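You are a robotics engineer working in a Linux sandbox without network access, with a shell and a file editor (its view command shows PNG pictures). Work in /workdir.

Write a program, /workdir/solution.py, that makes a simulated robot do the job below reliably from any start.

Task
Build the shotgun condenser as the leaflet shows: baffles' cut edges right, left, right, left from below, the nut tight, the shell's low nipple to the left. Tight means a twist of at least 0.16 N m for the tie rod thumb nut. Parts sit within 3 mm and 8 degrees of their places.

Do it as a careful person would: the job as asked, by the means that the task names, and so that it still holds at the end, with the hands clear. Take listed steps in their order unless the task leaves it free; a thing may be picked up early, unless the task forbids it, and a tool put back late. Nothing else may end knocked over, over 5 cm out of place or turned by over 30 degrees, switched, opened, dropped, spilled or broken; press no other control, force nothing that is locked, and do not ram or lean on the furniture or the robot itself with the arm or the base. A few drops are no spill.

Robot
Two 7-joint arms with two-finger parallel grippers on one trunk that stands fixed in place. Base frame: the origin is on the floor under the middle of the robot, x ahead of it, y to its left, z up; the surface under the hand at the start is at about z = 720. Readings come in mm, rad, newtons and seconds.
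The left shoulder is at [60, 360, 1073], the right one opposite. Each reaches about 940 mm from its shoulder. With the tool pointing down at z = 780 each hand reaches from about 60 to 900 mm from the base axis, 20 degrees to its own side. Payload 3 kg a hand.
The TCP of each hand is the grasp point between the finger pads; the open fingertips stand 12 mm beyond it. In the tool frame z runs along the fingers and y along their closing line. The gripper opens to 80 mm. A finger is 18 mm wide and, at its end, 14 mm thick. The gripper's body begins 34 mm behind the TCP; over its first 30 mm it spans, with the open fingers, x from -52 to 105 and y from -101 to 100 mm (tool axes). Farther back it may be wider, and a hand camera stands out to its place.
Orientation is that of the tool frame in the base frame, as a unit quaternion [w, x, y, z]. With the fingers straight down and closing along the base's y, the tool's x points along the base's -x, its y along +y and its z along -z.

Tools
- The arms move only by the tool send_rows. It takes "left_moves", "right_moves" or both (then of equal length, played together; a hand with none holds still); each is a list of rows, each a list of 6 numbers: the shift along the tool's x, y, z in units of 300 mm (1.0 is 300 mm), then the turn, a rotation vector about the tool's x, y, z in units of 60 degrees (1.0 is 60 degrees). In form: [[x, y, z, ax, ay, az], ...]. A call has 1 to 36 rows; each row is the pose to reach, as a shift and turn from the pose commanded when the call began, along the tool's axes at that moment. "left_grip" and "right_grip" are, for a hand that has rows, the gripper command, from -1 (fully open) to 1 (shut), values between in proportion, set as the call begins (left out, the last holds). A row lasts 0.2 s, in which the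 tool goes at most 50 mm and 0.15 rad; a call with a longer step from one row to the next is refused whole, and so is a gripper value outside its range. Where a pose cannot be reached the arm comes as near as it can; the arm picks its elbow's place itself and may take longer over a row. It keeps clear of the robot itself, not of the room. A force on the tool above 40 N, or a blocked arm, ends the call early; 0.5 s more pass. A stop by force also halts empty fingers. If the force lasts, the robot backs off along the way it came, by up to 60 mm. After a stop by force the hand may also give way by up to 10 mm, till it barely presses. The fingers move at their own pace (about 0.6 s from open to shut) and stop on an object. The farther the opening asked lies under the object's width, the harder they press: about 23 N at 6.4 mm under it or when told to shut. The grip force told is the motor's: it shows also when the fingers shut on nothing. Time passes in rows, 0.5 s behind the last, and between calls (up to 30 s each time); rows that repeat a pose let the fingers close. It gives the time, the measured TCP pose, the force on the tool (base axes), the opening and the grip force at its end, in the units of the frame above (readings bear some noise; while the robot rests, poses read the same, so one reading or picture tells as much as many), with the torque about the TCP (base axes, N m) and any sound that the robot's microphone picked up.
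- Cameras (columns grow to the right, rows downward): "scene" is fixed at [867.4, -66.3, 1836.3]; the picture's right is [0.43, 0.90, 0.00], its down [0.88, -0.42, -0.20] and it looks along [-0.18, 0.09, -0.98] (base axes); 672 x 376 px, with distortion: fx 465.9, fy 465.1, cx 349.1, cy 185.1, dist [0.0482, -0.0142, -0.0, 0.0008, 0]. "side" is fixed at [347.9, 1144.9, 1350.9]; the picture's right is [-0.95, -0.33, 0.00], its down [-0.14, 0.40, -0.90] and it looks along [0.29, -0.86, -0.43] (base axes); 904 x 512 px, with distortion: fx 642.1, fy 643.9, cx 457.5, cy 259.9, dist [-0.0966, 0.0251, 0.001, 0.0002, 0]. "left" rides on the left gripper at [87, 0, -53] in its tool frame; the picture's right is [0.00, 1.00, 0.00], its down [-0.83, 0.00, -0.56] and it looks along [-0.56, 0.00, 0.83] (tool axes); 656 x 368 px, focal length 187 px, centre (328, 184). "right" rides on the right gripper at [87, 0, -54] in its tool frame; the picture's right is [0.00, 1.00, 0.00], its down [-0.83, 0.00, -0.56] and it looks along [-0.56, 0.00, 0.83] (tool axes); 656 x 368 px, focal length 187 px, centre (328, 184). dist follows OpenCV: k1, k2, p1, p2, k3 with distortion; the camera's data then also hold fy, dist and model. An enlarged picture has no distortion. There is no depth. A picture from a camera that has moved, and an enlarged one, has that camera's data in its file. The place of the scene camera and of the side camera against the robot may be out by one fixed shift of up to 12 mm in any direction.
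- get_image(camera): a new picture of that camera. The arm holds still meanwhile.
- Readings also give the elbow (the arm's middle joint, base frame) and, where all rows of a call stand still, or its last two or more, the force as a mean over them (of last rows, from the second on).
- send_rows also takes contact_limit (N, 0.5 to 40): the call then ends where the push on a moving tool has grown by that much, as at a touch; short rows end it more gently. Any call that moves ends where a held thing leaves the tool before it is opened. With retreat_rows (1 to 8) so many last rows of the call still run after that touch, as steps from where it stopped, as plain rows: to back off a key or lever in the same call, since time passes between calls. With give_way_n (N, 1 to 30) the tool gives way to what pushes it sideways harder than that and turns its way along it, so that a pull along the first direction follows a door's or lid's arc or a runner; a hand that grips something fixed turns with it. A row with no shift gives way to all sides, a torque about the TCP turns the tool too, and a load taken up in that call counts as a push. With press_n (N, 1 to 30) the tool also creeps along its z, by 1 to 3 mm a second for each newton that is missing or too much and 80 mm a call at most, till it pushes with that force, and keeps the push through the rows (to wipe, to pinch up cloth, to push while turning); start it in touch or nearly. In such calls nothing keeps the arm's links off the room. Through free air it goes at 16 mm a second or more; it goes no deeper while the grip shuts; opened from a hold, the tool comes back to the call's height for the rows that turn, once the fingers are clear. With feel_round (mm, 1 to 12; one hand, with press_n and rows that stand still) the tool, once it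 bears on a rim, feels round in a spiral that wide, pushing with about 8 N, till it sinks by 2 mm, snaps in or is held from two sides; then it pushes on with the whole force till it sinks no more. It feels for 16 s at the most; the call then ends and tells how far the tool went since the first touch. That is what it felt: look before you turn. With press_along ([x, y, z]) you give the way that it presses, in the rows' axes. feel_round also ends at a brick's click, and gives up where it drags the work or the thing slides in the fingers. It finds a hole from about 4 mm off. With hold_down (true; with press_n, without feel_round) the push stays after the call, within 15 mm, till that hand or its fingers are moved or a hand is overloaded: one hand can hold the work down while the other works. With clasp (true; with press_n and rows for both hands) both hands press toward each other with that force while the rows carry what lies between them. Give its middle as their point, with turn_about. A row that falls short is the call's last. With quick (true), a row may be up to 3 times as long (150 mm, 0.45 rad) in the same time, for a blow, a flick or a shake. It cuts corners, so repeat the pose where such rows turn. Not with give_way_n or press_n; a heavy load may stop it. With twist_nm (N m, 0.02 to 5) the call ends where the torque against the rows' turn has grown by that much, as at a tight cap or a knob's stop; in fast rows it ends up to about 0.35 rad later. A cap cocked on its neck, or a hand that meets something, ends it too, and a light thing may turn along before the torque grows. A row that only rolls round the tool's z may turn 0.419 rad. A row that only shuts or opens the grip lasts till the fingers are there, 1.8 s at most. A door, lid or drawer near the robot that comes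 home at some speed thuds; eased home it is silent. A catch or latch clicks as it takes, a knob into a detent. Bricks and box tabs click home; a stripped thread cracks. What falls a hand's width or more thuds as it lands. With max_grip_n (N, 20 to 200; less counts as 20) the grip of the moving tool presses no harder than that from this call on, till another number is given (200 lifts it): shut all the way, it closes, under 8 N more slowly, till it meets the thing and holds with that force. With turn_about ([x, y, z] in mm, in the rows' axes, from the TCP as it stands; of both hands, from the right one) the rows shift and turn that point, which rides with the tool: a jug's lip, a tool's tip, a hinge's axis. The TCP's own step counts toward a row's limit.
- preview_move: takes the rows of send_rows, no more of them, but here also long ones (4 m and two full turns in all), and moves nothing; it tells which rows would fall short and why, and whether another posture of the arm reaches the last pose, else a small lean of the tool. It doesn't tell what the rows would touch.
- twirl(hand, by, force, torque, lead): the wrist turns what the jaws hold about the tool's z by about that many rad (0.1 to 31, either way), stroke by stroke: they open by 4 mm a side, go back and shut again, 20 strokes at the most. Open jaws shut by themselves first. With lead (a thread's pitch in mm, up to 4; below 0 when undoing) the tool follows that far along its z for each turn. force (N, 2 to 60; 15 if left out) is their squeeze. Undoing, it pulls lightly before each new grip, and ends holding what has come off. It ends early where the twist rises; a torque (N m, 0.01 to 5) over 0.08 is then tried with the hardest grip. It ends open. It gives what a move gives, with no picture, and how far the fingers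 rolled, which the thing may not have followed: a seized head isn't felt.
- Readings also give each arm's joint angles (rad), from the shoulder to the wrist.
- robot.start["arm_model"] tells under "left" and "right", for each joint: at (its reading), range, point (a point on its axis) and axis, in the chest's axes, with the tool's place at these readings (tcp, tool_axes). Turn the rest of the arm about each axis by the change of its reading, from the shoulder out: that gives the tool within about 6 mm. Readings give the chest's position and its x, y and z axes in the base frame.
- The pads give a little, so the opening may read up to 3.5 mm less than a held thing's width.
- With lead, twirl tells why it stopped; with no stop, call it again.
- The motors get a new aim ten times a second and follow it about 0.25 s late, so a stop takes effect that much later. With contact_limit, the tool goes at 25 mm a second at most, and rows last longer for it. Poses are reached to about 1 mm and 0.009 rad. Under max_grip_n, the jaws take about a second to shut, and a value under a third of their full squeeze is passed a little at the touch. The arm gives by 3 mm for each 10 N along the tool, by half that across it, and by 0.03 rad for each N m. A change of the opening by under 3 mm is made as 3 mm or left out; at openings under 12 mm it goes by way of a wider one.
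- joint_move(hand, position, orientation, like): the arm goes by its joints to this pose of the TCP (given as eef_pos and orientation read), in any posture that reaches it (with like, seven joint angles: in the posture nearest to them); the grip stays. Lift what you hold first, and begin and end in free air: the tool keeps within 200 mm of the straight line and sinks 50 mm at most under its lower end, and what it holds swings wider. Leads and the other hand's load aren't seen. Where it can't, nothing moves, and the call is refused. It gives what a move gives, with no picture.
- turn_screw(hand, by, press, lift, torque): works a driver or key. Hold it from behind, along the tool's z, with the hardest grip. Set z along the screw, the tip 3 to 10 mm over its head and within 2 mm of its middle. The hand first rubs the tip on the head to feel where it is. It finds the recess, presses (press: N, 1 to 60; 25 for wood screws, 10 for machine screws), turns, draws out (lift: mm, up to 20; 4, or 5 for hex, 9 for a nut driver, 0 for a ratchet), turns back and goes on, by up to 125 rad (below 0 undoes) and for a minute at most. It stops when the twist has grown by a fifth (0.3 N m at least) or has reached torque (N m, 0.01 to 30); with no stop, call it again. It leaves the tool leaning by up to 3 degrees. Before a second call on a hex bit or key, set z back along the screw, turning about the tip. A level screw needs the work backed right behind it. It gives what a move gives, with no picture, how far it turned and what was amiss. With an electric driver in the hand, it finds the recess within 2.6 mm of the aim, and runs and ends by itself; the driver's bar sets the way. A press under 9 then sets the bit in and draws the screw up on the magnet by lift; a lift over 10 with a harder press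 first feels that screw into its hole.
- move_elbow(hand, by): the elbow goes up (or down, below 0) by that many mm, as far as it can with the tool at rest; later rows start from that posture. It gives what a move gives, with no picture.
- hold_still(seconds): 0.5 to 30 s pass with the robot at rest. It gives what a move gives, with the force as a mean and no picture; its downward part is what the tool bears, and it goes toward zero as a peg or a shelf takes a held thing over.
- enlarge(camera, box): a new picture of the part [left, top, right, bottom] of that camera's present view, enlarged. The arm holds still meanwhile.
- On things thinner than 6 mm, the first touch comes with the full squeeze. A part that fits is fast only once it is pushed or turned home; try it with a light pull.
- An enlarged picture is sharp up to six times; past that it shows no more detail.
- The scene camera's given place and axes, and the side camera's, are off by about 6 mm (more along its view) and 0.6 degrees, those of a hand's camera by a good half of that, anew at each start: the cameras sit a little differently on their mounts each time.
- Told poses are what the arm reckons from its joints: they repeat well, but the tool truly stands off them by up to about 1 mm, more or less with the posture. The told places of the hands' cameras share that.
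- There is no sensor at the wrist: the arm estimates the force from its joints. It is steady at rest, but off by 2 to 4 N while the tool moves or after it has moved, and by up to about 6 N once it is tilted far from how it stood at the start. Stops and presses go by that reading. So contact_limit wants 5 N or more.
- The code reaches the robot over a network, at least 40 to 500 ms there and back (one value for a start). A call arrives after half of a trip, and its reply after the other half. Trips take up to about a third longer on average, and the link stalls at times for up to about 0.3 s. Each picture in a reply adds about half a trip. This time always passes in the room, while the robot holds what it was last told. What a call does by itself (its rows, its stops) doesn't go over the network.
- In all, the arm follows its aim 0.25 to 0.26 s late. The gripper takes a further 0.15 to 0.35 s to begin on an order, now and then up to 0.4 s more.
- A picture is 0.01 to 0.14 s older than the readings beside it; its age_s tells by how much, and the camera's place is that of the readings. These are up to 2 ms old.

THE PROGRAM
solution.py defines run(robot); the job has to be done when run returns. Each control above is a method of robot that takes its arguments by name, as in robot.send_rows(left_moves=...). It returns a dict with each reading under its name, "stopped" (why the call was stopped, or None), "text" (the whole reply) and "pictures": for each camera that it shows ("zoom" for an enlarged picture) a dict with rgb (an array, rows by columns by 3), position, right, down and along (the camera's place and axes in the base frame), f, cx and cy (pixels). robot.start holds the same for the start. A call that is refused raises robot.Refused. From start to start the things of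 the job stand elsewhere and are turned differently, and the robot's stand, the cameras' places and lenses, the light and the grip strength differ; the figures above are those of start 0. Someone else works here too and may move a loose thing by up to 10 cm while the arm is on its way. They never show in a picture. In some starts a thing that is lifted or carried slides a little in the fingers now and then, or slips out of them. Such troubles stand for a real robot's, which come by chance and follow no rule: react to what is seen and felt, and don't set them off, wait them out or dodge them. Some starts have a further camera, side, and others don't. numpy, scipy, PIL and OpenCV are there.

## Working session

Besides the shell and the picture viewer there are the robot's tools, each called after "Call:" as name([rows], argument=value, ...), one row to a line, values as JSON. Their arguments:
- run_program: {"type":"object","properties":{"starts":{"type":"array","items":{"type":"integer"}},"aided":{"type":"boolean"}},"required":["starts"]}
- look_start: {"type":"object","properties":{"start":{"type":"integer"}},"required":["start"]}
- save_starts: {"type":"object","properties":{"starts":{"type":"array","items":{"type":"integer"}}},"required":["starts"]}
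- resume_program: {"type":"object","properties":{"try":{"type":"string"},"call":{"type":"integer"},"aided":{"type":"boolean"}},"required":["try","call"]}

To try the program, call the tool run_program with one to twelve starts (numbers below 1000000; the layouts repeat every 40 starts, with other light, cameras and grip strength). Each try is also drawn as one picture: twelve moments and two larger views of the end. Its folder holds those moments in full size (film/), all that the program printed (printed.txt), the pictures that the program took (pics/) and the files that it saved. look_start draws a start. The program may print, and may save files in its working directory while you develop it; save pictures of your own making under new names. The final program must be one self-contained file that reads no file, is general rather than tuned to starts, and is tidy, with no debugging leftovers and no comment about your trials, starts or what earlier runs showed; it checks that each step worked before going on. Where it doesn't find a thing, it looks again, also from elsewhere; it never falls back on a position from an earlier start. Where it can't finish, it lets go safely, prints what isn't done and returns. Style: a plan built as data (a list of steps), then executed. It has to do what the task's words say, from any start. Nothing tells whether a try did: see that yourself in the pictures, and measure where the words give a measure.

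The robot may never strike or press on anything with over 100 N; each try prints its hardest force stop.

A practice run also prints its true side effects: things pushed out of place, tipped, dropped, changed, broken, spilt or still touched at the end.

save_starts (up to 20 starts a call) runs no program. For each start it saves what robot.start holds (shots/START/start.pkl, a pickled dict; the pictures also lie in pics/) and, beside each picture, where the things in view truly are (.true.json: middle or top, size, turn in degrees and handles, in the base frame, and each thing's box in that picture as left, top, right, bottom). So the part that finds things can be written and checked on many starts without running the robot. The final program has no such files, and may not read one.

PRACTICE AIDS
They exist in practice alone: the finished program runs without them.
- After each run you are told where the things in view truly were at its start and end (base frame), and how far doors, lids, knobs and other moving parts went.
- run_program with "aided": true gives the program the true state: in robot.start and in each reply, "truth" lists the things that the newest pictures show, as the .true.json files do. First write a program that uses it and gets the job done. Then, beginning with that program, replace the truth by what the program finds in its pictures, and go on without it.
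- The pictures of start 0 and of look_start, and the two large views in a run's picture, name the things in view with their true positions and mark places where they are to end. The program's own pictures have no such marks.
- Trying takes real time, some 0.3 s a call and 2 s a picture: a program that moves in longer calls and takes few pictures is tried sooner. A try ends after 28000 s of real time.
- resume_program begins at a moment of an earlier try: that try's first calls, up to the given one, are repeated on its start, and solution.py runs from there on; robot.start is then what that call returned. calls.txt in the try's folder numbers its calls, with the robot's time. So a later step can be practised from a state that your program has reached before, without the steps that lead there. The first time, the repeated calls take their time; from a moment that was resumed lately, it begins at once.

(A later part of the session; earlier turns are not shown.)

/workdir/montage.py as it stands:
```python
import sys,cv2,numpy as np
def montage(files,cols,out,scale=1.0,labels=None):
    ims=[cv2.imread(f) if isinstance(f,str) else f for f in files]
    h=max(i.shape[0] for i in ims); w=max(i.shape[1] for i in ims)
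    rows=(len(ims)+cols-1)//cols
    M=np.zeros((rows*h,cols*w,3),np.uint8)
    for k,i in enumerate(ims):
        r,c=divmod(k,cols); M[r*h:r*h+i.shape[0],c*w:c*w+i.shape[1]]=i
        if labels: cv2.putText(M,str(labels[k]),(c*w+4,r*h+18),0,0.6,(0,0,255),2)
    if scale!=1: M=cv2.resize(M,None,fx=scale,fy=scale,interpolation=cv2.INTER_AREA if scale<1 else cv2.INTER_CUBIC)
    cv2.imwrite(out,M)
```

```bash
cd /workdir; cat src/70_work.py src/80_plan.py src/dev_log.py
```

```text
# ---------------------------------------------------------------- taking parts and putting them on

LOOK_HEIGHT, HOVER, TOUCH, PUSH = 45.0, 7.0, 8.0, 12.0
COLLAR = Shape.circle(42, 20, 12)[0]
STANDS = [(-125, y) for y in (-120, 120, 0, -230, 230)] + [(30, -140), (45, 135)]


class Work(Bench):
    def stands(self, kind, without=None):
        """Free places on the mat where a part can be stood up, to be taken anew."""
        room = self.room(without)
        free = [place for place in STANDS if room.solids.near((*place, 40), 200).distance(
            apply(shift(*place, 5), kind.shape.cloud * (1.6, 1.6, 0) + Z)) > 5.5]
        return [Target(shift(*place), 0.0, (-2.5,), final=False) for place in free[:3]]

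    def choose(self, step, parts):
        """The handiest of the parts and the way to carry it: straight to its seat, or else to a stand."""
        for targets in ([step.target], self.stands(step.kind)):
            least, best = np.inf, None
            for side, extra in ((step.side, 0), (OTHER_SIDE[step.side], 45)):
                chooser = Chooser(self.hands[side], step.kind, targets, self.room(), self.top)
                for part in parts:
                    others = with_parts(Shape(), [other for other in self.loose if other is not part])
                    bonus = 15 * (others.solids.distance(part.cloud) < 25)
                    cost, carry = chooser.carry(part, self.room(part), least - extra + bonus)
                    if carry:
                        least, best = cost + extra - bonus, (part, carry)
            if best:
                note("choose", least, best[1].hand.side, show(best[0].pose), "pick", tool_angles(best[1].pick), "hold", show(best[1].hold), "drop", tool_angles(best[1].drop.tool), best[1].drop.pose[2, 3], best[1].drop.target.final, best[1].opening)  #dev
                return best
        raise Mishap(f"no hold on a {step.kind.name} is to be had")

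    def take(self, step):
        """Picks up a part for the step, after a last look at it."""
        part, carry = self.choose(step, self.known(step.kind))
        while True:
            self.use(carry.hand.side)
            self.travel(raised(carry.pick, LOOK_HEIGHT), carry.opening)
            before = part.pose
            if not self.confirm(part):
                self.loose.remove(part)
                self.lost_at[step.kind] = part.middle
                raise Mishap(f"the {step.kind.name} is no longer where it was")
            if np.less(apart(before, part.pose), (2, 3)).all():
                carry.part.pose = part.pose @ inverse(before) @ carry.part.pose
                break
            part, carry = self.choose(step, [part])
            if carry.hand is self.hand and np.less(apart(raised(carry.pick, LOOK_HEIGHT), self.hand.pose), (25, 10)).all():
                break
        hand = self.hand
        flat = step.kind.height < 4 and GROUND.solids.distance(apply(carry.pick, finger_shape(0).cloud)) < 2
        heights = (LOOK_HEIGHT - 5, 4, 3, 2, 1, 0, -1, -2, -3, -4) if flat else (LOOK_HEIGHT - 5, 4, 0)
        if hand.move(*[raised(carry.pick, h) for h in heights], opening=carry.opening, feel=TOUCH):
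            if apart(hand.pose, carry.pick)[0] > 3:
                raise Mishap("the fingers met something on their way down")
        hand.grip(0)
        carry.hold = shift(z=(hand.pose - carry.pick)[2, 3] * flat) @ carry.hold
        note("gap", hand.gap, hand.reply[hand.side + "_finger_force"])  #dev
        if not -3.6 < hand.gap - step.kind.width < 1.5:
            hand.grip(carry.opening)
            raise Mishap("the fingers did not close on the part")
        self.loose.remove(part)
        self.carry = carry

    @property
    def held(self):
        return Part(self.carry.part.kind, self.hand.pose @ inverse(self.carry.hold))

    def observe(self):
        """Sees the held part and the base in one picture; corrects the hold and gives the base's pose."""
        carry = self.carry
        for margin in (5, 40):
            view = self.look(np.concatenate([around(self.held.cloud, margin), COLLAR]), tiles=3)
            score, seen = in_fingers(view, self.held, self.hand.pose)
            LOG[-1]["extra"].update(held=(seen.kind.name, seen.pose), prior=self.held.pose)  #dev
            if score > 0.4:
                carry.hold = inverse(seen.pose) @ self.hand.pose
                return self.base_pose(view, seen) if carry.drop.target.final else np.eye(4)
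        raise Mishap("the part is not to be seen in the fingers")

    def base_pose(self, view, part):
        """Where the base stands against the hand in this posture."""
        blockers = view.blockers
        view.blockers = with_parts(Shape(), self.loose + self.built + [part]).solids + self.hand.fingers
        pose = refine([view], BASE, np.eye(4), (0.7, 0.7, 0.5, 0.07, 0.07, 0.15), shift(z=PLUG_Z), 2.0)
        note("base", quality([view], BASE, pose), (apply(pose, 140 * Z) - 140 * Z), rotation_of(pose))  #dev
        LOG[-1]["extra"]["assembly"] = pose  #dev
        view.blockers = blockers
        return pose

    def replan(self, *choices):
        """Chooses anew how to let go, for the hold as it now is, from the first list of targets that allows it."""
        for targets in choices:
            drop = Chooser(self.hand, self.held.kind, targets, self.room(), self.top).drop(self.carry.hold)[1]
            if drop:
                note("replan", tool_angles(drop.tool), show(drop.pose), drop.target.final)  #dev
                self.carry.drop = drop
                return self.travel(self.overhead(drop.tool))
        raise Mishap("the part cannot be set down as it is held")

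    def align(self, targets):
        """Brings the held part squarely over its place; gives the tool's pose for letting go."""
        carry = self.carry
        self.travel(self.overhead(carry.drop.pose @ carry.hold))
        for _ in range(7):
            base, drop, held = self.observe(), carry.drop, self.held
            if np.greater(apart(drop.hold, carry.hold), (3, 4)).any():
                self.replan(targets, self.stands(held.kind))
                continue
            hover = raised(base @ drop.pose, drop.target.entry + HOVER - drop.pose[2, 3])
            offset = (held.pose - hover)[:3, 3]
            note("miss", offset, rotation_of(held.pose @ inverse(hover)))  #dev
            if np.hypot(*offset[:2]) < 1.5 and -3 < offset[2] < 10 and apart(held.pose, hover)[1] < 1.5:
                return base @ drop.pose @ carry.hold
            self.hand.move(raised(hover @ carry.hold, max(offset[2], 6)), hover @ carry.hold, step=30)
        raise Mishap("the part does not keep still over its place")

    def lower(self, targets):
        """Lowers the held part onto its place, as far as it goes; gives the part as it is then seen."""
        release = self.align(targets)
        target, height = self.carry.drop.target, self.carry.drop.pose[2, 3]
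        heights = np.arange(target.entry + HOVER - 2, height, -2.0)
        self.hand.move(*[raised(release, h - height) for h in heights], release, step=5, feel=PUSH)
        note("lowered", self.hand.pose[2, 3] - release[2, 3], self.hand.reply[self.hand.side + "_force"])  #dev
        base = self.observe()
        part = Part(self.held.kind, inverse(base) @ self.held.pose)
        offset = (part.pose - target.at(max(height, target.seat[2, 3]), 0))[:3, 3]
        note("before release", offset, rotation_of(part.pose @ inverse(self.carry.drop.pose)))  #dev
        if np.hypot(*offset[:2]) > 2.5 or offset[2] > target.slack or part.tilt > 7:
            raise Mishap("the part has not gone on")
        return part

    def let_go(self, part):
        """Opens the fingers and rises; tells whether the part has come to its seat."""
        hand, target, kind = self.hand, self.carry.drop.target, part.kind
        hand.grip(kind.width + RELEASE_GAP)
        self.carry = None
        hand.move(*[raised(hand.pose, h) for h in (3, 8, 16, 25)])
        spin = bearing((inverse(target.seat) @ part.pose)[:2, 0])
        if target.final and kind.period:
            spin = kind.period * round(spin / kind.period)
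        part.pose = target.seat @ turn(Z, spin)
        if not target.final:
            self.loose.append(part)
            return False
        self.check_seat(part, target)
        self.built.append(part)
        return True

    def seen_on_rod(self, part, target):
        """Where on its way down to its seat the part is seen, as (evidence, pose)."""
        shape, seat_z = part.kind.shape, part.pose[2, 3]
        column = np.concatenate([part.cloud, part.cloud + (max(target.releases) - seat_z) * Z])
        view = self.look(np.concatenate([around(column, 5), COLLAR]), tiles=3)
        base = self.base_pose(view, part)
        poses = [base @ raised(part.pose, h) for h in np.arange(-3, target.entry - seat_z)]
        best = search([view], shape, poses, np.zeros((1, 3)), 0.6, most_points=999)[0][1]
        fits = [refine([view], shape, pose, (0.4, 0.4, 1.5, 1.5, 1.5, 3), reach=1.5) for pose in (base @ part.pose, best)]
        scores = [quality([view], shape, fit) for fit in fits]
        note("seat", *[f"{s:.2f}{show(inverse(base @ part.pose) @ f)}" for s, f in zip(scores, fits)])  #dev
        k = int(scores[1] > scores[0] + 0.15)
        LOG[-1]["extra"].update(held=(part.kind.name, fits[k]), prior=base @ part.pose)  #dev
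        return scores[k], inverse(base) @ fits[k]

    def check_seat(self, part, target):
        """Looks, from more sides if need be, whether the part has come to its seat."""
        above = self.overhead(shift(z=ROD_TIP_Z) @ tool_turn(90 * round(tool_angles(self.hand.pose)[0] / 90)))
        others = [turn(Z, swing) @ above for swing in (90, -90, 180, 0)]
        for pose in [None] + [pose for pose in others if self.hand.reaches(pose)][:2]:
            if pose is not None:
                self.travel(pose)
            score, seen = self.seen_on_rod(part, target)
            if score > 0.45 and np.less(apart(seen, part.pose), (2.2, 5)).all():
                return
        note("SEAT FAILED")  #dev

    def set_aside(self):
        """Lets go of what is held, on a free place of the mat."""
        stands = self.stands(self.held.kind)
        try:
            self.replan(stands)
            self.let_go(self.lower(stands))
        except Mishap:
            self.recover()
        if self.carry:
            spot = shift(*(stands[0].seat[:3, 3] - self.held.middle) * (1, 1, 0)) @ self.hand.pose
            lowest = min(self.held.cloud[:, 2].min(), apply(spot, hand_shape(40).cloud)[:, 2].min())
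            self.travel(raised(spot, 15 - lowest))
            self.hand.move(raised(spot, -lowest - 3), step=3, feel=TOUCH)
            self.hand.grip(self.held.kind.width + 2 * RELEASE_GAP)
            self.carry = None

    def recover(self):
        """Takes the hand up out of trouble, and notes a part that has got away."""
        hand = self.hand
        if self.carry:
            hand.grip(0)
            if hand.gap < self.carry.part.kind.width / 2:
                self.lost_at[self.carry.part.kind] = hand.pose[:3, 3]
                self.carry = None
        hand.move(*self.ascent())
# ---------------------------------------------------------------- the plan

@dataclass(eq=False)
class Step:
    name: str
    action: str
    side: str
    kind: Kind = None
    target: Target = None


def build_plan():
    """The leaflet's steps, in its order."""
    tube_top = SEAT_Z + TUBE_LENGTH
    square = (0, 90, 180, 270)
    plan = [Step("look over the right side", "survey", "right"), Step("look over the left side", "survey", "left")]
    for k, hole in enumerate(HOLES, 1):
        target = Target(shift(*hole, SEAT_Z), PLUG_Z, (SEAT_Z - 2.5, SEAT_Z + 3, SEAT_Z + 6))
        plan.append(Step(f"tube {k}", "fit", "left", TUBE, target))
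    height = PLUG_Z
    for k, cut in enumerate(("right", "left", "right", "left", None), 1):
        target = Target(shift(z=height), ROD_TIP_Z, (ROD_TIP_Z - 11, ROD_TIP_Z - 8, ROD_TIP_Z - 6), yaws=square)
        plan.append(Step(f"spacer {k}", "fit", "left", SPACER, target))
        height += SPACER_HEIGHT
        if cut:
            seat = shift(z=height) @ turn(Z, 0 if cut == "left" else 180)
            target = Target(seat, ROD_TIP_Z, (tube_top - 14, tube_top - 9))
            plan.append(Step(f"baffle {k}, cut edge {cut}", "fit", "left", BAFFLE, target))
            height += BAFFLE_THICKNESS
    plan.append(Step("tube sheet", "fit", "right", SHEET, Target(shift(z=height), ROD_TIP_Z, (height - 2.5,))))
    height += SHEET_THICKNESS
    plan.append(Step("thumb nut", "screw_on", "right", NUT, Target(shift(z=height), ROD_TIP_Z, (ROD_TIP_Z - 7,), 3, slack=8)))
    plan.append(Step("shell", "fit", "right", SHELL, Target(shift(z=SEAT_Z), ROD_TIP_Z - 9, (SEAT_Z - 2.5,), 30)))
    height = SEAT_Z + SHELL_LENGTH
    plan.append(Step("cone", "fit", "right", CONE, Target(shift(z=height - CONE_OVERLAP), ROD_TIP_Z, (height - CONE_OVERLAP - 2.5,), 30)))
    return plan


CONE_OVERLAP = 15.8
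ATTEMPTS = 5


class Job(Work):
    def __init__(self, robot, plan):
        super().__init__(robot)
        self.to_do = list(plan)

    def needed(self, kind):
        return sum(step.kind is kind for step in self.to_do)

    def survey(self, step):
        self.use(step.side)
        kinds = {later.kind for later in self.to_do if later.kind and later.side == step.side}
        for kind in sorted(kinds, key=lambda kind: (-len(kind.homes), -kind.height)):
            self.scan(kind, self.needed(kind), AREAS[step.side], VANTAGES[0])
        return True

    def fetch(self, step):
        if self.carry is None:
            if step.kind in self.lost_at or not self.known(step.kind):
                self.find(step.kind, self.needed(step.kind), step.side)
            self.take(step)

    def fit(self, step):
        self.fetch(step)
        return self.let_go(self.lower([step.target]))

    def screw_on(self, step):
        self.fetch(step)
        hand = self.hand
        part = self.lower([step.target])
        for _ in range(5):
            reply = self.robot.twirl(hand=hand.side, by=31, force=15, torque=0.25, lead=0.8)
            hand.follow(reply)
            note("twirl", show(hand.pose), hand.gap, [l for l in reply["text"].splitlines() if not l.startswith(("left_", "right_", "chest", "clock"))])  #dev
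            if reply["stopped"]:
                break
        nut_test(self)  #dev
        return self.let_go(part)

    def perform(self, step):
        for _ in range(ATTEMPTS):
            try:
                if getattr(self, step.action)(step):
                    return True
            except Mishap as mishap:
                print(f"{step.name}: {mishap}")
                note("MISHAP", mishap)  #dev
                self.recover()
        return False


def run(robot):
    robot = Spy(robot)  #dev
    job = Job(robot, build_plan())
    while job.to_do:
        note("STEP", job.to_do[0].name); TAG[0] = job.to_do[0].name; save_state(job)  #dev
        if not job.perform(job.to_do[0]):
            break
        job.to_do.pop(0)
    if job.carry:
        job.set_aside()
    job.park()
    print("Not done: " + ", ".join(step.name for step in job.to_do) if job.to_do else "Done.")
import pickle, time
np.set_printoptions(precision=2, suppress=True, linewidth=170)
LOG = []; NOTES = open("notes.txt", "w"); TAG = [""]; CLOCK = [0.0]; CALLS = [0]
def note(*a):
    print("%6.1f c%d p%d" % (CLOCK[0], CALLS[0], len(LOG) - 1), *[round(float(x), 2) if isinstance(x, (float, np.floating)) else '[' + ' '.join('%.2f' % y for y in x) + ']' if isinstance(x, np.ndarray) else x for x in a], file=NOTES, flush=True)
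def show(p): return '[' + ' '.join('%.1f' % x for x in np.r_[p[:3, 3], rotation_of(p)]) + ']'
_look = Hand.look
def _logged(self, points, blockers, *a, **k):
    v = _look(self, points, blockers, *a, **k)
    LOG.append(dict(tag=TAG[0], side=self.side, station=self.station, mount=self.mount, pose=self.pose, gap=self.gap, blockers=v.blockers.members, extra={}, count=len(self.tiles)))
    if len(self.tiles) > 1 and apart(told_pose(self.tiles[0]), told_pose(self.tiles[-1]))[0] > 0.45: note('TILES', self.tiles[0]['cy'] - self.tiles[1]['cy'], apart(told_pose(self.tiles[0]), told_pose(self.tiles[-1])))
    pickle.dump(LOG, open("log.pkl", "wb"))
    return v
Hand.look = _logged
class Spy:
    def __init__(s, r): s.r = r; s.start = r.start; s.Refused = r.Refused
    def __getattr__(s, n):
        f = getattr(s.r, n)
        def g(**k):
            r = f(**k); CALLS[0] += 1; CLOCK[0] = r.get("clock") or CLOCK[0]
            if r.get("stopped"): note("STOP", n, r["stopped"][:70])
            return r
        return g

STATES = {}
T0 = time.time()
def save_state(job):
    note("wall", time.time() - T0, "cpu", time.process_time())
    STATES[CALLS[0]] = dict(step=job.to_do[0].name, side=job.hand and job.hand.side, loose=[(p.kind.name, p.pose) for p in job.loose], built=[(p.kind.name, p.pose) for p in job.built],
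        hands={k: dict(station=h.station, mount=h.mount, calibrated=h.calibrated, camera_in_tool=h.camera_in_tool) for k, h in job.hands.items()})
    pickle.dump(STATES, open("states.pkl", "wb")); pickle.dump(LOG, open("log.pkl", "wb"))

def nut_test(job):
    h = job.hand; out = []
    def steps(name, angles):
        y0 = tool_angles(h.measured)[0]; rec = []
        for a in angles:
            r = job.robot.send_rows(**{h.side + "_moves": [[0, 0, 0, 0, 0, a / 60]]}); h.follow(r)
            rec.append("%.0f:%.2f" % (wrap(y0 - tool_angles(h.measured)[0]), r[h.side + "_moment"][2]))
            extra = [l for l in r["text"].splitlines() if not l.startswith(("left_", "right_", "chest", "clock"))]
            if extra: rec.append(str(extra))
        note("NUT", name, h.gap, h.reply[h.side + "_finger_force"], " ".join(rec))
    steps("open+", [1.5] * 3)
    h.grip(0)
    steps("shut+", [0] + [1] * 6 + [2] * 4 + [5] * 3)
    h.grip(34); steps("open-", [-1.5] * 3); h.grip(0)
    steps("shut-", [0] + [-1] * 6 + [-2] * 4 + [-5] * 3 + [-15] * 2)
    r = job.robot.send_rows(**{h.side + "_moves": [[0, 0, 0, 0, 0, k * 1.5 / 60] for k in range(1, 37)]}, twist_nm=0.25); y0 = tool_angles(h.measured)[0]; h.follow(r)
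    note("NUT twist_nm", wrap(y0 - tool_angles(h.measured)[0]), r[h.side + "_moment"], r["stopped"])
```

```bash
cd /workdir; grep -h -e NUT -e twirl -e "STEP thumb" -A1 runs/012_start1/notes.txt | cut -c1-420; echo; grep -h -e NUT -e twirl runs/012_start10/notes.txt | cut -c1-420; cat dev.py ov.py
```

```text
 632.0 c497 p154 STEP thumb nut
 632.0 c497 p154 wall 1508.14 cpu 132.06
--
 713.9 c510 p157 twirl [0.4 -0.0 159.2 -137.2 -115.8 -0.6] 34.8 ['stops so far: 1, the hardest at 40 N', 'fingers rolled: 17.977', 'strokes: 7']
 783.1 c511 p157 twirl [0.4 -1.4 158.4 137.8 115.7 0.8] 34.8 ['stops so far: 1, the hardest at 40 N', 'fingers rolled: 18.85', 'strokes: 7']
 826.8 c512 p157 STOP twirl the twist at the wrist rose to the torque asked for
 826.8 c512 p157 twirl [-0.1 -0.6 158.7 -79.7 159.9 0.5] 35.2 ['stops so far: 1, the hardest at 40 N', 'fingers rolled: 4.102', 'strokes: 5', 'stopped: the twist at the wrist rose to the torque asked for']
 829.4 c515 p157 NUT open+ 35.2 0.0 1:0.19 ["right joints allow a turn about the tool's z of: [2.967, -3.665]", 'stops so far: 1, the hardest at 40 N'] 3:0.16 ["right joints allow a turn about the tool's z of: [2.967, -3.84]", 'stops so far: 1, the hardest at 40 N'] 4:0.06 ["right joints allow a turn about the tool's z of: [2.967, -3.84]", 'stops so far: 1, the hardest at 40 N']
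 842.7 c530 p157 NUT shut+ 22.0 19.9 0:0.07 ["right joints allow a turn about the tool's z of: [2.967, -3.84]", 'stops so far: 1, the hardest at 40 N'] 1:0.11 ["right joints allow a turn about the tool's z of: [2.967, -3.84]", 'stops so far: 1, the hardest at 40 N'] 2:0.11 ["right joints allow a turn about the tool's z of: [2.967, -3.84]", 'stops so far: 1, the hardest at 40 N'] 3:0.28 ["right joints allow a turn abo
 846.4 c534 p157 NUT open- 34.0 0.0 -1:0.03 ["right joints allow a turn about the tool's z of: [2.443, -4.363]", 'stops so far: 1, the hardest at 40 N'] -3:0.12 ["right joints allow a turn about the tool's z of: [2.443, -4.189]", 'stops so far: 1, the hardest at 40 N'] -4:0.11 ["right joints allow a turn about the tool's z of: [2.443, -4.189]", 'stops so far: 1, the hardest at 40 N']
 861.6 c551 p157 NUT shut- 21.6 19.9 -0:0.15 ["right joints allow a turn about the tool's z of: [2.443, -4.189]", 'stops so far: 1, the hardest at 40 N'] -1:0.01 ["right joints allow a turn about the tool's z of: [2.443, -4.189]", 'stops so far: 1, the hardest at 40 N'] -2:0.17 ["right joints allow a turn about the tool's z of: [2.618, -4.189]", 'stops so far: 1, the hardest at 40 N'] -3:0.17 ["right joints allow a t
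 870.2 c552 p157 STOP send_rows stopped in row 27 (right hand): the torque grew by the amount asked; t
 870.2 c552 p157 NUT twist_nm 38.26 [0.12, 0.1, 0.28] stopped in row 27 (right hand): the torque grew by the amount asked; the commanded pose is now the measured one
 873.3 c557 p158 base 0.74 [0.05 0.03 -0.46] [0.04 -0.04 -0.05]

 615.2 c416 p123 twirl [0.2 0.5 159.1 -148.0 -101.5 0.1] 35.3 ['fingers rolled: 18.151', 'strokes: 7']
 676.3 c417 p123 twirl [0.4 -0.3 158.3 -148.5 -100.1 -0.5] 35.0 ['fingers rolled: 15.708', 'strokes: 6']
 711.7 c418 p123 STOP twirl the twist at the wrist rose to the torque asked for
 711.7 c418 p123 twirl [0.4 -0.5 158.9 -45.4 -173.6 -0.9] 34.7 ['fingers rolled: 4.677', 'strokes: 4', 'stopped: the twist at the wrist rose to the torque asked for']
 714.5 c421 p123 NUT open+ 34.7 0.0 2:-0.11 ["right joints allow a turn about the tool's z of: [1.745, -5.236]"] 3:-0.06 ["right joints allow a turn about the tool's z of: [1.745, -5.236]"] 4:-0.09 ["right joints allow a turn about the tool's z of: [1.571, -5.236]"]
 728.8 c436 p123 NUT shut+ 21.6 22.8 0:-0.07 ["right joints allow a turn about the tool's z of: [1.571, -5.236]"] 1:0.11 ["right joints allow a turn about the tool's z of: [1.571, -5.411]"] 2:0.15 ["right joints allow a turn about the tool's z of: [1.571, -5.411]"] 3:0.17 ["right joints allow a turn about the tool's z of: [1.571, -5.411]"] 4:0.09 ["right joints allow a turn about the tool's z of: [1.571, -5.411]"] 5:
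 732.9 c440 p123 NUT open- 33.6 0.1 -1:0.03 ["right joints allow a turn about the tool's z of: [1.222, -5.76]"] -3:0.02 ["right joints allow a turn about the tool's z of: [1.222, -5.76]"] -5:-0.03 ["right joints allow a turn about the tool's z of: [1.222, -5.76]"]
 749.0 c457 p123 NUT shut- 21.6 22.9 0:-0.04 ["right joints allow a turn about the tool's z of: [1.222, -5.76]"] -1:-0.19 ["right joints allow a turn about the tool's z of: [1.222, -5.76]"] -1:-0.24 ["right joints allow a turn about the tool's z of: [1.222, -5.76]"] -3:-0.22 ["right joints allow a turn about the tool's z of: [1.222, -5.76]"] -4:-0.19 ["right joints allow a turn about the tool's z of: [1.222, -5.585]"
 760.1 c458 p123 NUT twist_nm 53.56 [-0.27, 0.03, 0.09] None
import glob,json,pickle,time,sys
import numpy as np, cv2
from montage import montage
exec(''.join(open(p).read()+'\n' for p in sorted(glob.glob('src/[0-9]*.py'))))
np.set_printoptions(precision=2,suppress=True,linewidth=170)
def show(p): return np.r_[p[:3, 3], rotation_of(p)].round(1)
def note(*a): pass
class Run:
    def __init__(s,d):
        s.d=d if d.startswith('runs') else sorted(glob.glob(f'runs/*_start{d}'))[-1]
        s.log=pickle.load(open(s.d+'/log.pkl','rb')); s.files=sorted(glob.glob(s.d+'/pics/*_zoom.png'),key=lambda f:int(f.split('/')[-1].split('_')[0]))
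    def span(s,k):
        a=sum(l.get('count',1) for l in s.log[:k]); return s.files[a:a+s.log[k].get('count',1)]
    def pic(s,k):
        F=s.span(k); p=json.load(open(F[-1][:-3]+'json')); p['cy']=json.load(open(F[0][:-3]+'json'))['cy']; p['rgb']=s.img(k)[:,:,::-1].copy(); return p
    def view(s,k):
        l=s.log[k]; return View(s.pic(k),l['station'],l['mount'],Solids(l['blockers']))
    def img(s,k): return pieced([cv2.imread(f) for f in s.span(k)]).clip(0,255).astype(np.uint8)
def overlay(im,v,shape,pose,col=(255,0,0),k=1):
    for p in v.outline(shape,pose)[1]:
        if abs(p).max()<4000: cv2.circle(im,(int((p[0]+.5)*k*8-4),int((p[1]+.5)*k*8-4)),7,col,-1,cv2.LINE_AA,3)
    return im
from dev import *
KINDS={k.name:k for k in (TUBE,SPACER,BAFFLE,SHEET,NUT,SHELL,CONE)}
def sheet(r,ks,cols=2,k=1.25,crop=None,draw=True):
    ims=[]
    for i in ks:
        v=r.view(i); im=cv2.resize(r.img(i),None,fx=k,fy=k,interpolation=cv2.INTER_CUBIC if k>1 else cv2.INTER_AREA); e=r.log[i]['extra']
        if draw and 'prior' in e: overlay(im,v,KINDS[e['held'][0]].shape,e['prior'],(0,255,0),k)
        if draw and 'held' in e: overlay(im,v,KINDS[e['held'][0]].shape,e['held'][1],(0,0,255),k)
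        if draw and 'assembly' in e:
            v.blockers=None; overlay(im,v,BASE,e['assembly'],(255,0,0),k)
        if crop: im=im[:,int(crop[0]*k):int(crop[1]*k)]
        ims.append(im)
    montage(ims,cols,'v/a.png',labels=[f"{i} {r.log[i]['tag']}" for i in ks])
if __name__=='__main__':
    a=sys.argv; sheet(Run(a[1]),eval(a[2]),int(a[3]) if len(a)>3 else 2,float(a[4]) if len(a)>4 else 1.25,eval(a[5]) if len(a)>5 else None, len(a)<7)
```

```bash
cd /workdir; for s in 4 5; do echo == $s; grep -v -e TILES -e ' base ' -e wall runs/012_start$s/notes.txt | awk '/STEP baffle/{f=1} f' | tail -42 | cut -c1-210; done
```

```text
== 4
 381.0 c330 p105 choose 11.98 left [-0.9 294.8 12.0 -0.0 0.0 0.2] pick [-74.80 0.00 -0.00] hold [0.0 0.0 5.0 109.6 142.8 0.0] drop [-75.00 -0.00 0.00] 125.0 True 61.7
 386.1 c332 p106 confirm baffle 0.8 [-0.9 294.8 12.0 -0.0 0.0 0.2] -> [-0.4 294.4 12.7 -0.0 -0.0 0.1]
 390.7 c333 p106 STOP send_rows stopped in row 10 (left hand): the force on the tool changed by as muc
 390.7 c333 p106 MISHAP the fingers met something on their way down
 393.1 c334 p106 choose 11.98 left [-0.4 294.4 12.7 -0.0 -0.0 0.1] pick [-74.93 0.00 0.00] hold [0.0 0.0 5.0 109.6 142.8 0.0] drop [-75.00 -0.00 0.00] 125.0 True 61.7
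 394.9 c336 p107 confirm baffle 0.81 [-0.4 294.4 12.7 -0.0 -0.0 0.1] -> [-0.4 294.8 12.8 -0.0 -0.0 0.1]
 401.1 c338 p107 gap 48.8 21.0
 404.9 c342 p108 fits 0.70[-0.1 0.4 0.2 -0.3 0.3 0.1] 0.70[-0.1 0.4 0.2 -0.3 0.3 0.1] 0.70[-0.1 0.4 0.2 -0.3 0.3 0.1]
 404.9 c342 p108 replan [-74.90 0.26 -0.29] [0.0 0.0 125.0 0.0 0.0 0.0] True
 406.8 c346 p109 fits 0.71[0.0 0.0 -0.0 -0.0 0.0 -0.0] 0.71[0.0 0.0 -0.0 -0.0 0.0 -0.0] 0.71[0.0 0.0 -0.0 -0.0 0.0 -0.0]
 406.8 c346 p109 miss [-0.35 0.16 18.16] [0.16 -0.37 -0.06]
 408.8 c350 p110 fits 0.72[0.0 0.0 0.0 -0.0 0.0 -0.0] 0.72[0.0 0.0 0.0 -0.0 0.0 -0.0] 0.56[-0.1 0.1 0.2 -1.6 1.6 -2.3]
 408.8 c350 p110 miss [-0.02 0.35 0.59] [-0.03 0.20 -0.02]
 413.8 c351 p110 lowered 0.0 [0.5, 0.4, 0.6]
 413.8 c354 p111 fits 0.33[0.0 0.0 0.0 0.0 0.0 0.0] 0.33[0.0 0.0 -0.0 0.0 0.0 0.0] -0.03[5.4 -0.4 -11.2 -1.0 26.2 2.5]
 413.8 c356 p112 fits 0.36[-0.0 -0.0 0.1 0.0 0.0 -0.0] 0.36[-0.0 -0.1 0.1 0.0 0.0 -0.0] 0.27[2.6 -0.1 4.0 -0.2 54.6 0.7]
 413.8 c356 p112 MISHAP the part is not to be seen in the fingers
 418.7 c362 p113 fits 0.70[-0.0 0.0 -0.0 0.0 0.0 -0.0] 0.70[-0.0 0.0 -0.0 0.0 0.0 -0.0] 0.70[-0.0 0.0 -0.0 0.0 0.0 -0.0]
 418.7 c362 p113 miss [0.12 -0.14 18.43] [-0.01 0.28 0.00]
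 420.6 c366 p114 fits 0.72[0.0 0.0 -0.0 -0.0 -0.0 -0.0] 0.72[0.0 0.0 -0.0 -0.0 -0.0 -0.0] 0.38[0.4 0.6 0.6 0.1 0.2 0.1]
 420.6 c366 p114 miss [-0.50 -0.19 -0.77] [-0.07 -0.34 0.14]
 425.6 c367 p114 lowered -0.0 [-0.3, -0.4, 0.1]
 425.6 c370 p115 fits 0.35[0.0 0.0 0.0 0.0 0.0 -0.0] 0.35[0.0 0.0 0.0 0.0 0.0 -0.0] 0.08[-0.2 1.3 14.2 -0.9 38.2 2.1]
 425.6 c372 p116 fits 0.38[-0.0 -0.0 0.1 -0.0 0.0 -0.1] 0.37[-0.0 -0.0 0.1 -0.0 0.0 -0.1] -0.06[3.0 0.1 11.8 -0.3 38.4 0.8]
 425.6 c372 p116 MISHAP the part is not to be seen in the fingers
 430.4 c378 p117 fits 0.70[0.0 0.0 -0.0 0.0 0.0 0.0] 0.70[0.0 0.0 -0.0 0.0 0.0 0.0] 0.70[0.0 0.0 -0.0 0.0 0.0 0.0]
 430.4 c378 p117 miss [-0.01 -0.08 17.70] [0.21 -0.10 -0.31]
 432.4 c382 p118 fits 0.71[-0.0 -0.0 -0.0 0.0 0.0 -0.0] 0.71[0.0 -0.0 -0.0 0.0 0.0 -0.0] 0.25[-2.7 -0.4 2.6 -0.0 -1.3 0.4]
 432.4 c382 p118 miss [-0.07 0.58 -0.25] [-0.05 0.35 0.32]
 437.3 c383 p118 lowered -0.0 [0.9, 0.4, 0.7]
 437.3 c386 p119 fits 0.30[-0.0 -0.0 0.0 -0.0 -0.0 0.0] 0.30[-0.1 -0.0 0.0 -0.0 -0.1 0.0] -0.03[1.6 1.0 12.9 0.3 37.4 -0.6]
 437.3 c388 p120 fits 0.36[-0.1 -0.1 0.1 0.0 -0.0 0.1] 0.36[-0.2 -0.1 0.2 0.0 -0.1 0.1] 0.36[-0.2 -0.1 0.2 -0.0 -0.1 0.1]
 437.3 c388 p120 MISHAP the part is not to be seen in the fingers
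 442.4 c394 p121 fits 0.70[-0.0 -0.0 0.0 0.0 -0.0 -0.0] 0.70[-0.0 -0.0 0.0 0.0 -0.0 -0.0] 0.70[-0.0 -0.0 0.0 0.0 -0.0 -0.0]
 442.4 c394 p121 miss [-0.04 -0.37 17.15] [-0.11 -0.10 -0.11]
 444.4 c398 p122 fits 0.70[-0.0 -0.0 -0.0 -0.0 -0.0 0.0] 0.70[-0.0 -0.0 -0.0 -0.0 -0.0 0.0] 0.35[-1.2 0.0 1.7 0.4 -0.5 0.6]
 444.4 c398 p122 miss [-0.14 0.14 0.68] [-0.04 -0.00 0.36]
 449.4 c399 p122 lowered -0.0 [1.2, 0.9, 0.4]
 449.4 c402 p123 fits 0.34[-0.0 0.0 0.0 0.0 -0.0 0.0] 0.34[0.0 0.0 0.0 0.0 -0.0 0.0] 0.34[0.0 0.0 0.0 0.0 -0.0 0.0]
 449.4 c404 p124 fits 0.38[-0.0 -0.0 0.1 0.0 -0.0 -0.1] 0.38[-0.0 -0.0 0.1 0.0 -0.0 -0.1] 0.38[-0.0 -0.0 0.1 0.0 -0.0 -0.1]
 449.4 c404 p124 MISHAP the part is not to be seen in the fingers
 459.2 c410 p124 STOP send_rows stopped in row 6 (left hand): the force on the tool changed by as much
== 5
 279.6 c213 p76 replan [-75.07 -0.04 0.31] [0.0 0.0 125.0 0.0 0.0 0.0] True
 282.5 c217 p77 fits 0.75[0.0 -0.0 0.0 0.0 0.0 0.0] 0.75[0.0 -0.0 0.0 0.0 0.0 0.0] 0.75[0.0 -0.0 0.0 0.0 0.0 0.0]
 282.5 c217 p77 miss [-0.51 0.33 18.56] [-0.03 0.17 0.03]
 285.0 c221 p78 fits 0.76[-0.0 0.0 0.0 -0.0 -0.0 -0.0] 0.76[-0.0 0.0 0.0 -0.0 -0.0 -0.0] 0.21[-7.8 0.3 -6.4 -0.2 27.5 0.7]
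 285.0 c221 p78 miss [0.07 -0.82 -0.09] [-0.04 0.11 0.16]
 290.4 c222 p78 lowered -0.0 [1.7, 0.8, 1.3]
 290.4 c225 p79 fits 0.35[0.0 0.0 -0.1 -0.0 -0.0 -0.1] 0.35[0.0 0.0 -0.1 -0.0 -0.0 -0.1] 0.13[3.0 0.5 10.8 -1.6 37.0 3.7]
 290.4 c227 p80 fits 0.32[-0.0 -0.0 0.1 -0.0 0.0 -0.1] 0.32[-0.0 -0.0 0.1 -0.0 0.0 -0.1] 0.32[-0.0 -0.0 0.1 -0.0 0.0 -0.1]
 290.4 c227 p80 MISHAP the part is not to be seen in the fingers
 296.0 c233 p81 fits 0.74[0.0 0.0 -0.0 -0.0 0.0 -0.0] 0.74[0.0 0.0 -0.0 -0.0 0.0 -0.0] 0.74[0.0 0.0 -0.0 -0.0 0.0 -0.0]
 296.0 c233 p81 miss [0.07 0.41 18.31] [0.15 -0.15 -0.33]
 298.4 c237 p82 fits 0.76[-0.0 -0.0 -0.0 -0.0 0.0 -0.0] 0.76[-0.0 0.0 -0.0 -0.0 0.0 -0.0] 0.19[-7.3 0.4 -6.8 -0.5 27.5 1.4]
 298.4 c237 p82 miss [-0.13 -0.55 -0.15] [-0.02 0.30 0.32]
 303.7 c238 p82 lowered -0.0 [0.5, 0.4, 1.1]
 303.7 c241 p83 fits 0.37[0.0 0.0 -0.0 0.0 0.0 -0.0] 0.37[0.0 0.0 -0.0 0.0 0.0 -0.0] -0.00[5.3 0.3 10.0 -0.6 38.7 1.4]
 303.7 c243 p84 fits 0.38[-0.0 -0.0 0.1 0.0 -0.0 -0.1] 0.38[-0.1 -0.0 0.1 0.0 -0.1 -0.0] -0.03[6.7 -0.3 9.8 0.5 38.9 -1.2]
 303.7 c243 p84 MISHAP the part is not to be seen in the fingers
 309.4 c249 p85 fits 0.74[0.0 -0.0 -0.0 -0.0 0.0 0.0] 0.74[0.0 -0.0 -0.0 -0.0 0.0 -0.0] 0.74[0.0 -0.0 -0.0 -0.0 0.0 -0.0]
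 309.4 c249 p85 miss [-0.08 0.36 18.24] [-0.03 0.33 -0.24]
 312.0 c253 p86 fits 0.76[-0.0 0.0 -0.0 -0.0 -0.0 -0.0] 0.76[-0.0 0.0 -0.0 -0.0 -0.0 -0.0] 0.20[-6.2 -0.1 -7.2 -0.1 27.3 0.3]
 312.0 c253 p86 miss [-0.01 -0.24 -0.27] [-0.17 -0.27 0.04]
 317.4 c254 p86 lowered 0.0 [0.9, 0.2, 1.5]
 317.4 c257 p87 fits 0.35[0.0 0.0 0.0 -0.1 0.0 -0.0] 0.35[0.0 0.0 0.0 -0.0 -0.0 -0.1] 0.11[-0.3 1.6 13.3 -1.4 36.0 2.8]
 317.4 c259 p88 fits 0.38[0.0 -0.0 0.1 -0.0 -0.0 -0.1] 0.37[-0.0 -0.0 0.1 -0.1 -0.1 -0.1] 0.13[7.0 0.2 9.0 -0.6 39.1 1.4]
 317.4 c259 p88 MISHAP the part is not to be seen in the fingers
 323.1 c265 p89 fits 0.75[0.0 -0.0 0.0 -0.0 0.0 -0.0] 0.75[0.0 -0.0 0.0 -0.0 0.0 -0.0] 0.75[0.0 -0.0 0.0 -0.0 0.0 -0.0]
 323.1 c265 p89 miss [-0.02 0.19 17.85] [0.10 0.39 0.04]
 325.6 c269 p90 fits 0.76[0.0 0.0 -0.0 0.0 0.0 -0.0] 0.76[-0.0 -0.0 0.0 -0.0 0.0 -0.0] 0.23[-6.1 -0.3 -7.2 -0.1 27.4 0.4]
 325.6 c269 p90 miss [-0.12 -0.11 0.57] [0.31 -0.09 0.16]
 331.0 c270 p90 lowered -0.0 [0.7, -0.6, 0.5]
 331.0 c273 p91 fits 0.39[0.1 0.0 0.0 0.0 0.1 -0.0] 0.39[0.1 0.0 0.0 0.0 0.1 -0.0] 0.21[7.3 -0.4 10.3 -0.3 40.1 0.6]
 331.0 c275 p92 fits 0.37[-0.0 -0.1 0.1 -0.0 0.0 -0.0] 0.36[-0.0 -0.0 0.1 -0.0 0.0 -0.1] 0.14[1.9 0.5 11.9 -1.8 37.6 3.9]
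 331.0 c275 p92 MISHAP the part is not to be seen in the fingers
 336.7 c281 p93 fits 0.75[0.0 0.0 0.0 -0.0 -0.0 -0.0] 0.75[0.0 0.0 -0.0 -0.0 -0.0 -0.0] 0.75[0.0 0.0 -0.0 -0.0 -0.0 -0.0]
 336.7 c281 p93 miss [0.56 0.16 17.74] [-0.06 0.31 0.15]
 339.1 c285 p94 fits 0.75[-0.0 0.0 -0.0 -0.0 -0.0 -0.0] 0.75[-0.0 0.0 -0.0 -0.0 -0.0 -0.0] 0.21[-8.0 0.2 -6.2 -0.2 27.6 0.4]
 339.1 c285 p94 miss [-0.06 -0.35 0.07] [-0.07 0.25 0.27]
 344.5 c286 p94 lowered -0.0 [0.3, 0.1, 1.3]
 344.5 c289 p95 fits 0.39[0.1 0.0 0.1 0.0 0.1 -0.0] 0.39[0.1 0.0 0.0 0.0 0.1 -0.0] 0.39[0.1 0.0 0.1 0.0 0.1 -0.0]
 344.5 c291 p96 fits 0.39[0.0 -0.0 0.1 0.0 0.0 -0.2] 0.39[0.0 -0.0 0.1 0.1 0.1 -0.2] 0.10[2.2 -0.2 11.6 -0.5 36.9 1.0]
 344.5 c291 p96 MISHAP the part is not to be seen in the fingers
 355.8 c297 p96 STOP send_rows stopped in row 6 (left hand): the force on the tool changed by as much
```

```bash
cd /workdir; python3 ov.py 4 "[110,111,112]" 3 0.9
```

```text
(no output)
```

View /workdir/v/a.png

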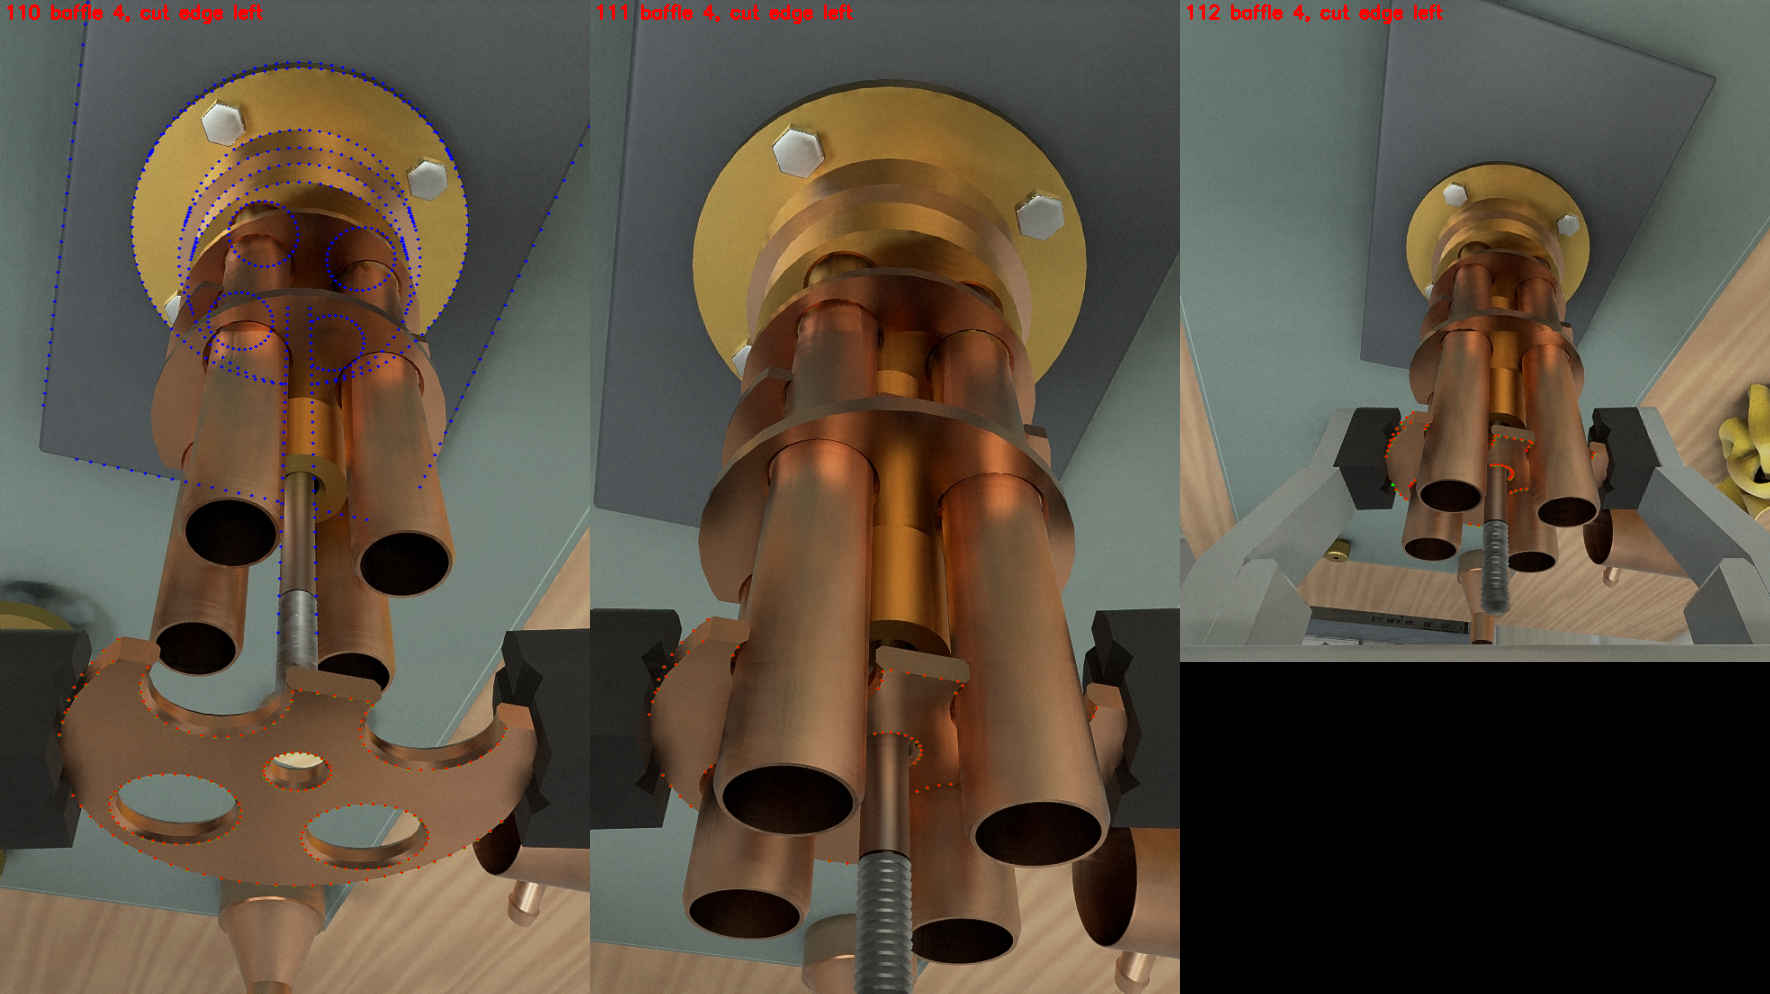

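```bash
cd /workdir; for s in 1 10; do grep -h -e NUT runs/012_start$s/notes.txt | sed -e 's/\[\"right joints[^]]*\][^]]*\]//g' | cut -c1-420; done
```

```text
 829.4 c515 p157 NUT open+ 35.2 0.0 1:0.19  3:0.16  4:0.06 
 842.7 c530 p157 NUT shut+ 22.0 19.9 0:0.07  1:0.11  2:0.11  3:0.28  4:0.25  5:0.31  6:0.17  8:0.17  10:0.20  12:0.27  14:0.26  19:0.23  24:0.26  29:0.20 
 846.4 c534 p157 NUT open- 34.0 0.0 -1:0.03  -3:0.12  -4:0.11 
 861.6 c551 p157 NUT shut- 21.6 19.9 -0:0.15  -1:0.01  -2:0.17  -3:0.17  -4:0.19  -5:0.19  -6:0.16  -8:0.01  -10:0.03  -12:-0.04  -14:0.05  -19:0.03  -24:0.01  -29:0.07  -44:0.14  -59:0.19 
 870.2 c552 p157 NUT twist_nm 38.26 [0.12, 0.1, 0.28] stopped in row 27 (right hand): the torque grew by the amount asked; the commanded pose is now the measured one
 714.5 c421 p123 NUT open+ 34.7 0.0 2:-0.11  3:-0.06  4:-0.09 
 728.8 c436 p123 NUT shut+ 21.6 22.8 0:-0.07  1:0.11  2:0.15  3:0.17  4:0.09  5:0.09  6:0.12  8:0.09  10:0.05  12:0.04  14:-0.01  19:-0.11  24:0.11  29:0.25 
 732.9 c440 p123 NUT open- 33.6 0.1 -1:0.03  -3:0.02  -5:-0.03 
 749.0 c457 p123 NUT shut- 21.6 22.9 0:-0.04  -1:-0.19  -1:-0.24  -3:-0.22  -4:-0.19  -5:-0.26  -5:-0.25  -8:-0.21  -10:-0.23  -12:-0.30  -13:-0.30  -19:-0.19  -24:-0.22  -29:-0.09  -44:-0.06  -59:-0.03 
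 760.1 c458 p123 NUT twist_nm 53.56 [-0.27, 0.03, 0.09] None
```

```bash
cd /workdir; for s in 6 7 21 23 10 1; do echo == $s; grep -e MISHAP -e STEP -e "SEAT" -e "left the" -e "40 N" runs/012_start$s/notes.txt | grep -v NUT | grep -v twirl | awk '/STEP/{st=$0; next} {if(st!=""){print "   ", st; st=""} print}' | cut -c1-130; done
```

```text
== 6
     132.9 c107 p53 STEP tube 3
 144.7 c112 p54 STOP send_rows stopped in row 6 (left hand): the held thing left the tool; the comman
 144.7 c112 p54 MISHAP stopped in row 6 (left hand): the held thing left the tool; the commanded pose is now the measured one
     221.4 c177 p71 STEP baffle 1, cut edge right
 237.5 c187 p74 MISHAP the part is not to be seen in the fingers
 245.2 c199 p77 MISHAP the part is not to be seen in the fingers
 249.4 c207 p79 MISHAP the part is not to be seen in the fingers
 253.7 c215 p81 MISHAP the part is not to be seen in the fingers
 257.9 c223 p83 MISHAP the part is not to be seen in the fingers
== 7
     198.8 c146 p60 STEP spacer 1
 218.1 c158 p63 MISHAP the part has not gone on
     230.8 c173 p66 STEP baffle 1, cut edge right
 251.9 c191 p71 MISHAP the part cannot be set down as it is held
 261.7 c207 p75 MISHAP the part is not to be seen in the fingers
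 266.6 c215 p77 MISHAP the part is not to be seen in the fingers
 271.3 c223 p79 MISHAP the part is not to be seen in the fingers
 276.1 c231 p81 MISHAP the part is not to be seen in the fingers
== 21
     256.2 c187 p72 STEP spacer 2
 267.8 c190 p73 MISHAP the fingers met something on their way down
     292.4 c212 p78 STEP baffle 2, cut edge left
 319.2 c232 p83 MISHAP the part has not gone on
 333.9 c248 p87 MISHAP the part is not to be seen in the fingers
 348.2 c264 p91 MISHAP the part is not to be seen in the fingers
 362.4 c280 p95 MISHAP the part is not to be seen in the fingers
 377.0 c296 p99 MISHAP the part is not to be seen in the fingers
== 23
      60.2 c58 p39 STEP tube 1
  81.0 c63 p40 STOP send_rows stopped in row 8 (left hand): the held thing left the tool; the comman
  81.0 c63 p40 MISHAP stopped in row 8 (left hand): the held thing left the tool; the commanded pose is now the measured one
     393.6 c290 p94 STEP baffle 4, cut edge left
 416.4 c306 p98 MISHAP the part has not gone on
 428.8 c320 p101 MISHAP the part has not gone on
 441.3 c334 p104 MISHAP the part has not gone on
 453.6 c348 p107 MISHAP the part has not gone on
 466.4 c364 p111 MISHAP the part is not to be seen in the fingers
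== 10
     394.5 c293 p95 STEP baffle 4, cut edge left
 423.5 c313 p100 MISHAP the part has not gone on
 438.3 c327 p103 MISHAP the part has not gone on
 453.0 c341 p106 MISHAP the part has not gone on
     841.5 c501 p135 STEP cone
 865.2 c517 p139 MISHAP the part has not gone on
== 1
     106.8 c84 p49 STEP tube 2
 147.3 c115 p57 MISHAP the part is not to be seen in the fingers
 161.0 c132 p61 MISHAP the part is not to be seen in the fingers
     321.9 c264 p92 STEP baffle 2, cut edge left
 347.7 c286 p98 MISHAP the part is not to be seen in the fingers
     390.4 c324 p107 STEP baffle 3, cut edge right
 401.8 c328 p108 MISHAP stopped in row 1 (left hand): the force on the tool passed its limit at 40 N (the readings are from after 
 405.5 c331 p109 MISHAP the baffle is no longer where it was
     483.1 c392 p126 STEP baffle 4, cut edge left
 497.5 c397 p127 STOP send_rows stopped in row 6 (left hand): the held thing left the tool; the comman
 497.5 c397 p127 MISHAP stopped in row 6 (left hand): the held thing left the tool; the commanded pose is now the measured one
 541.2 c424 p137 MISHAP the part is not to be seen in the fingers
     873.3 c557 p158 STEP shell
 911.9 c576 p166 MISHAP the part does not keep still over its place
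```

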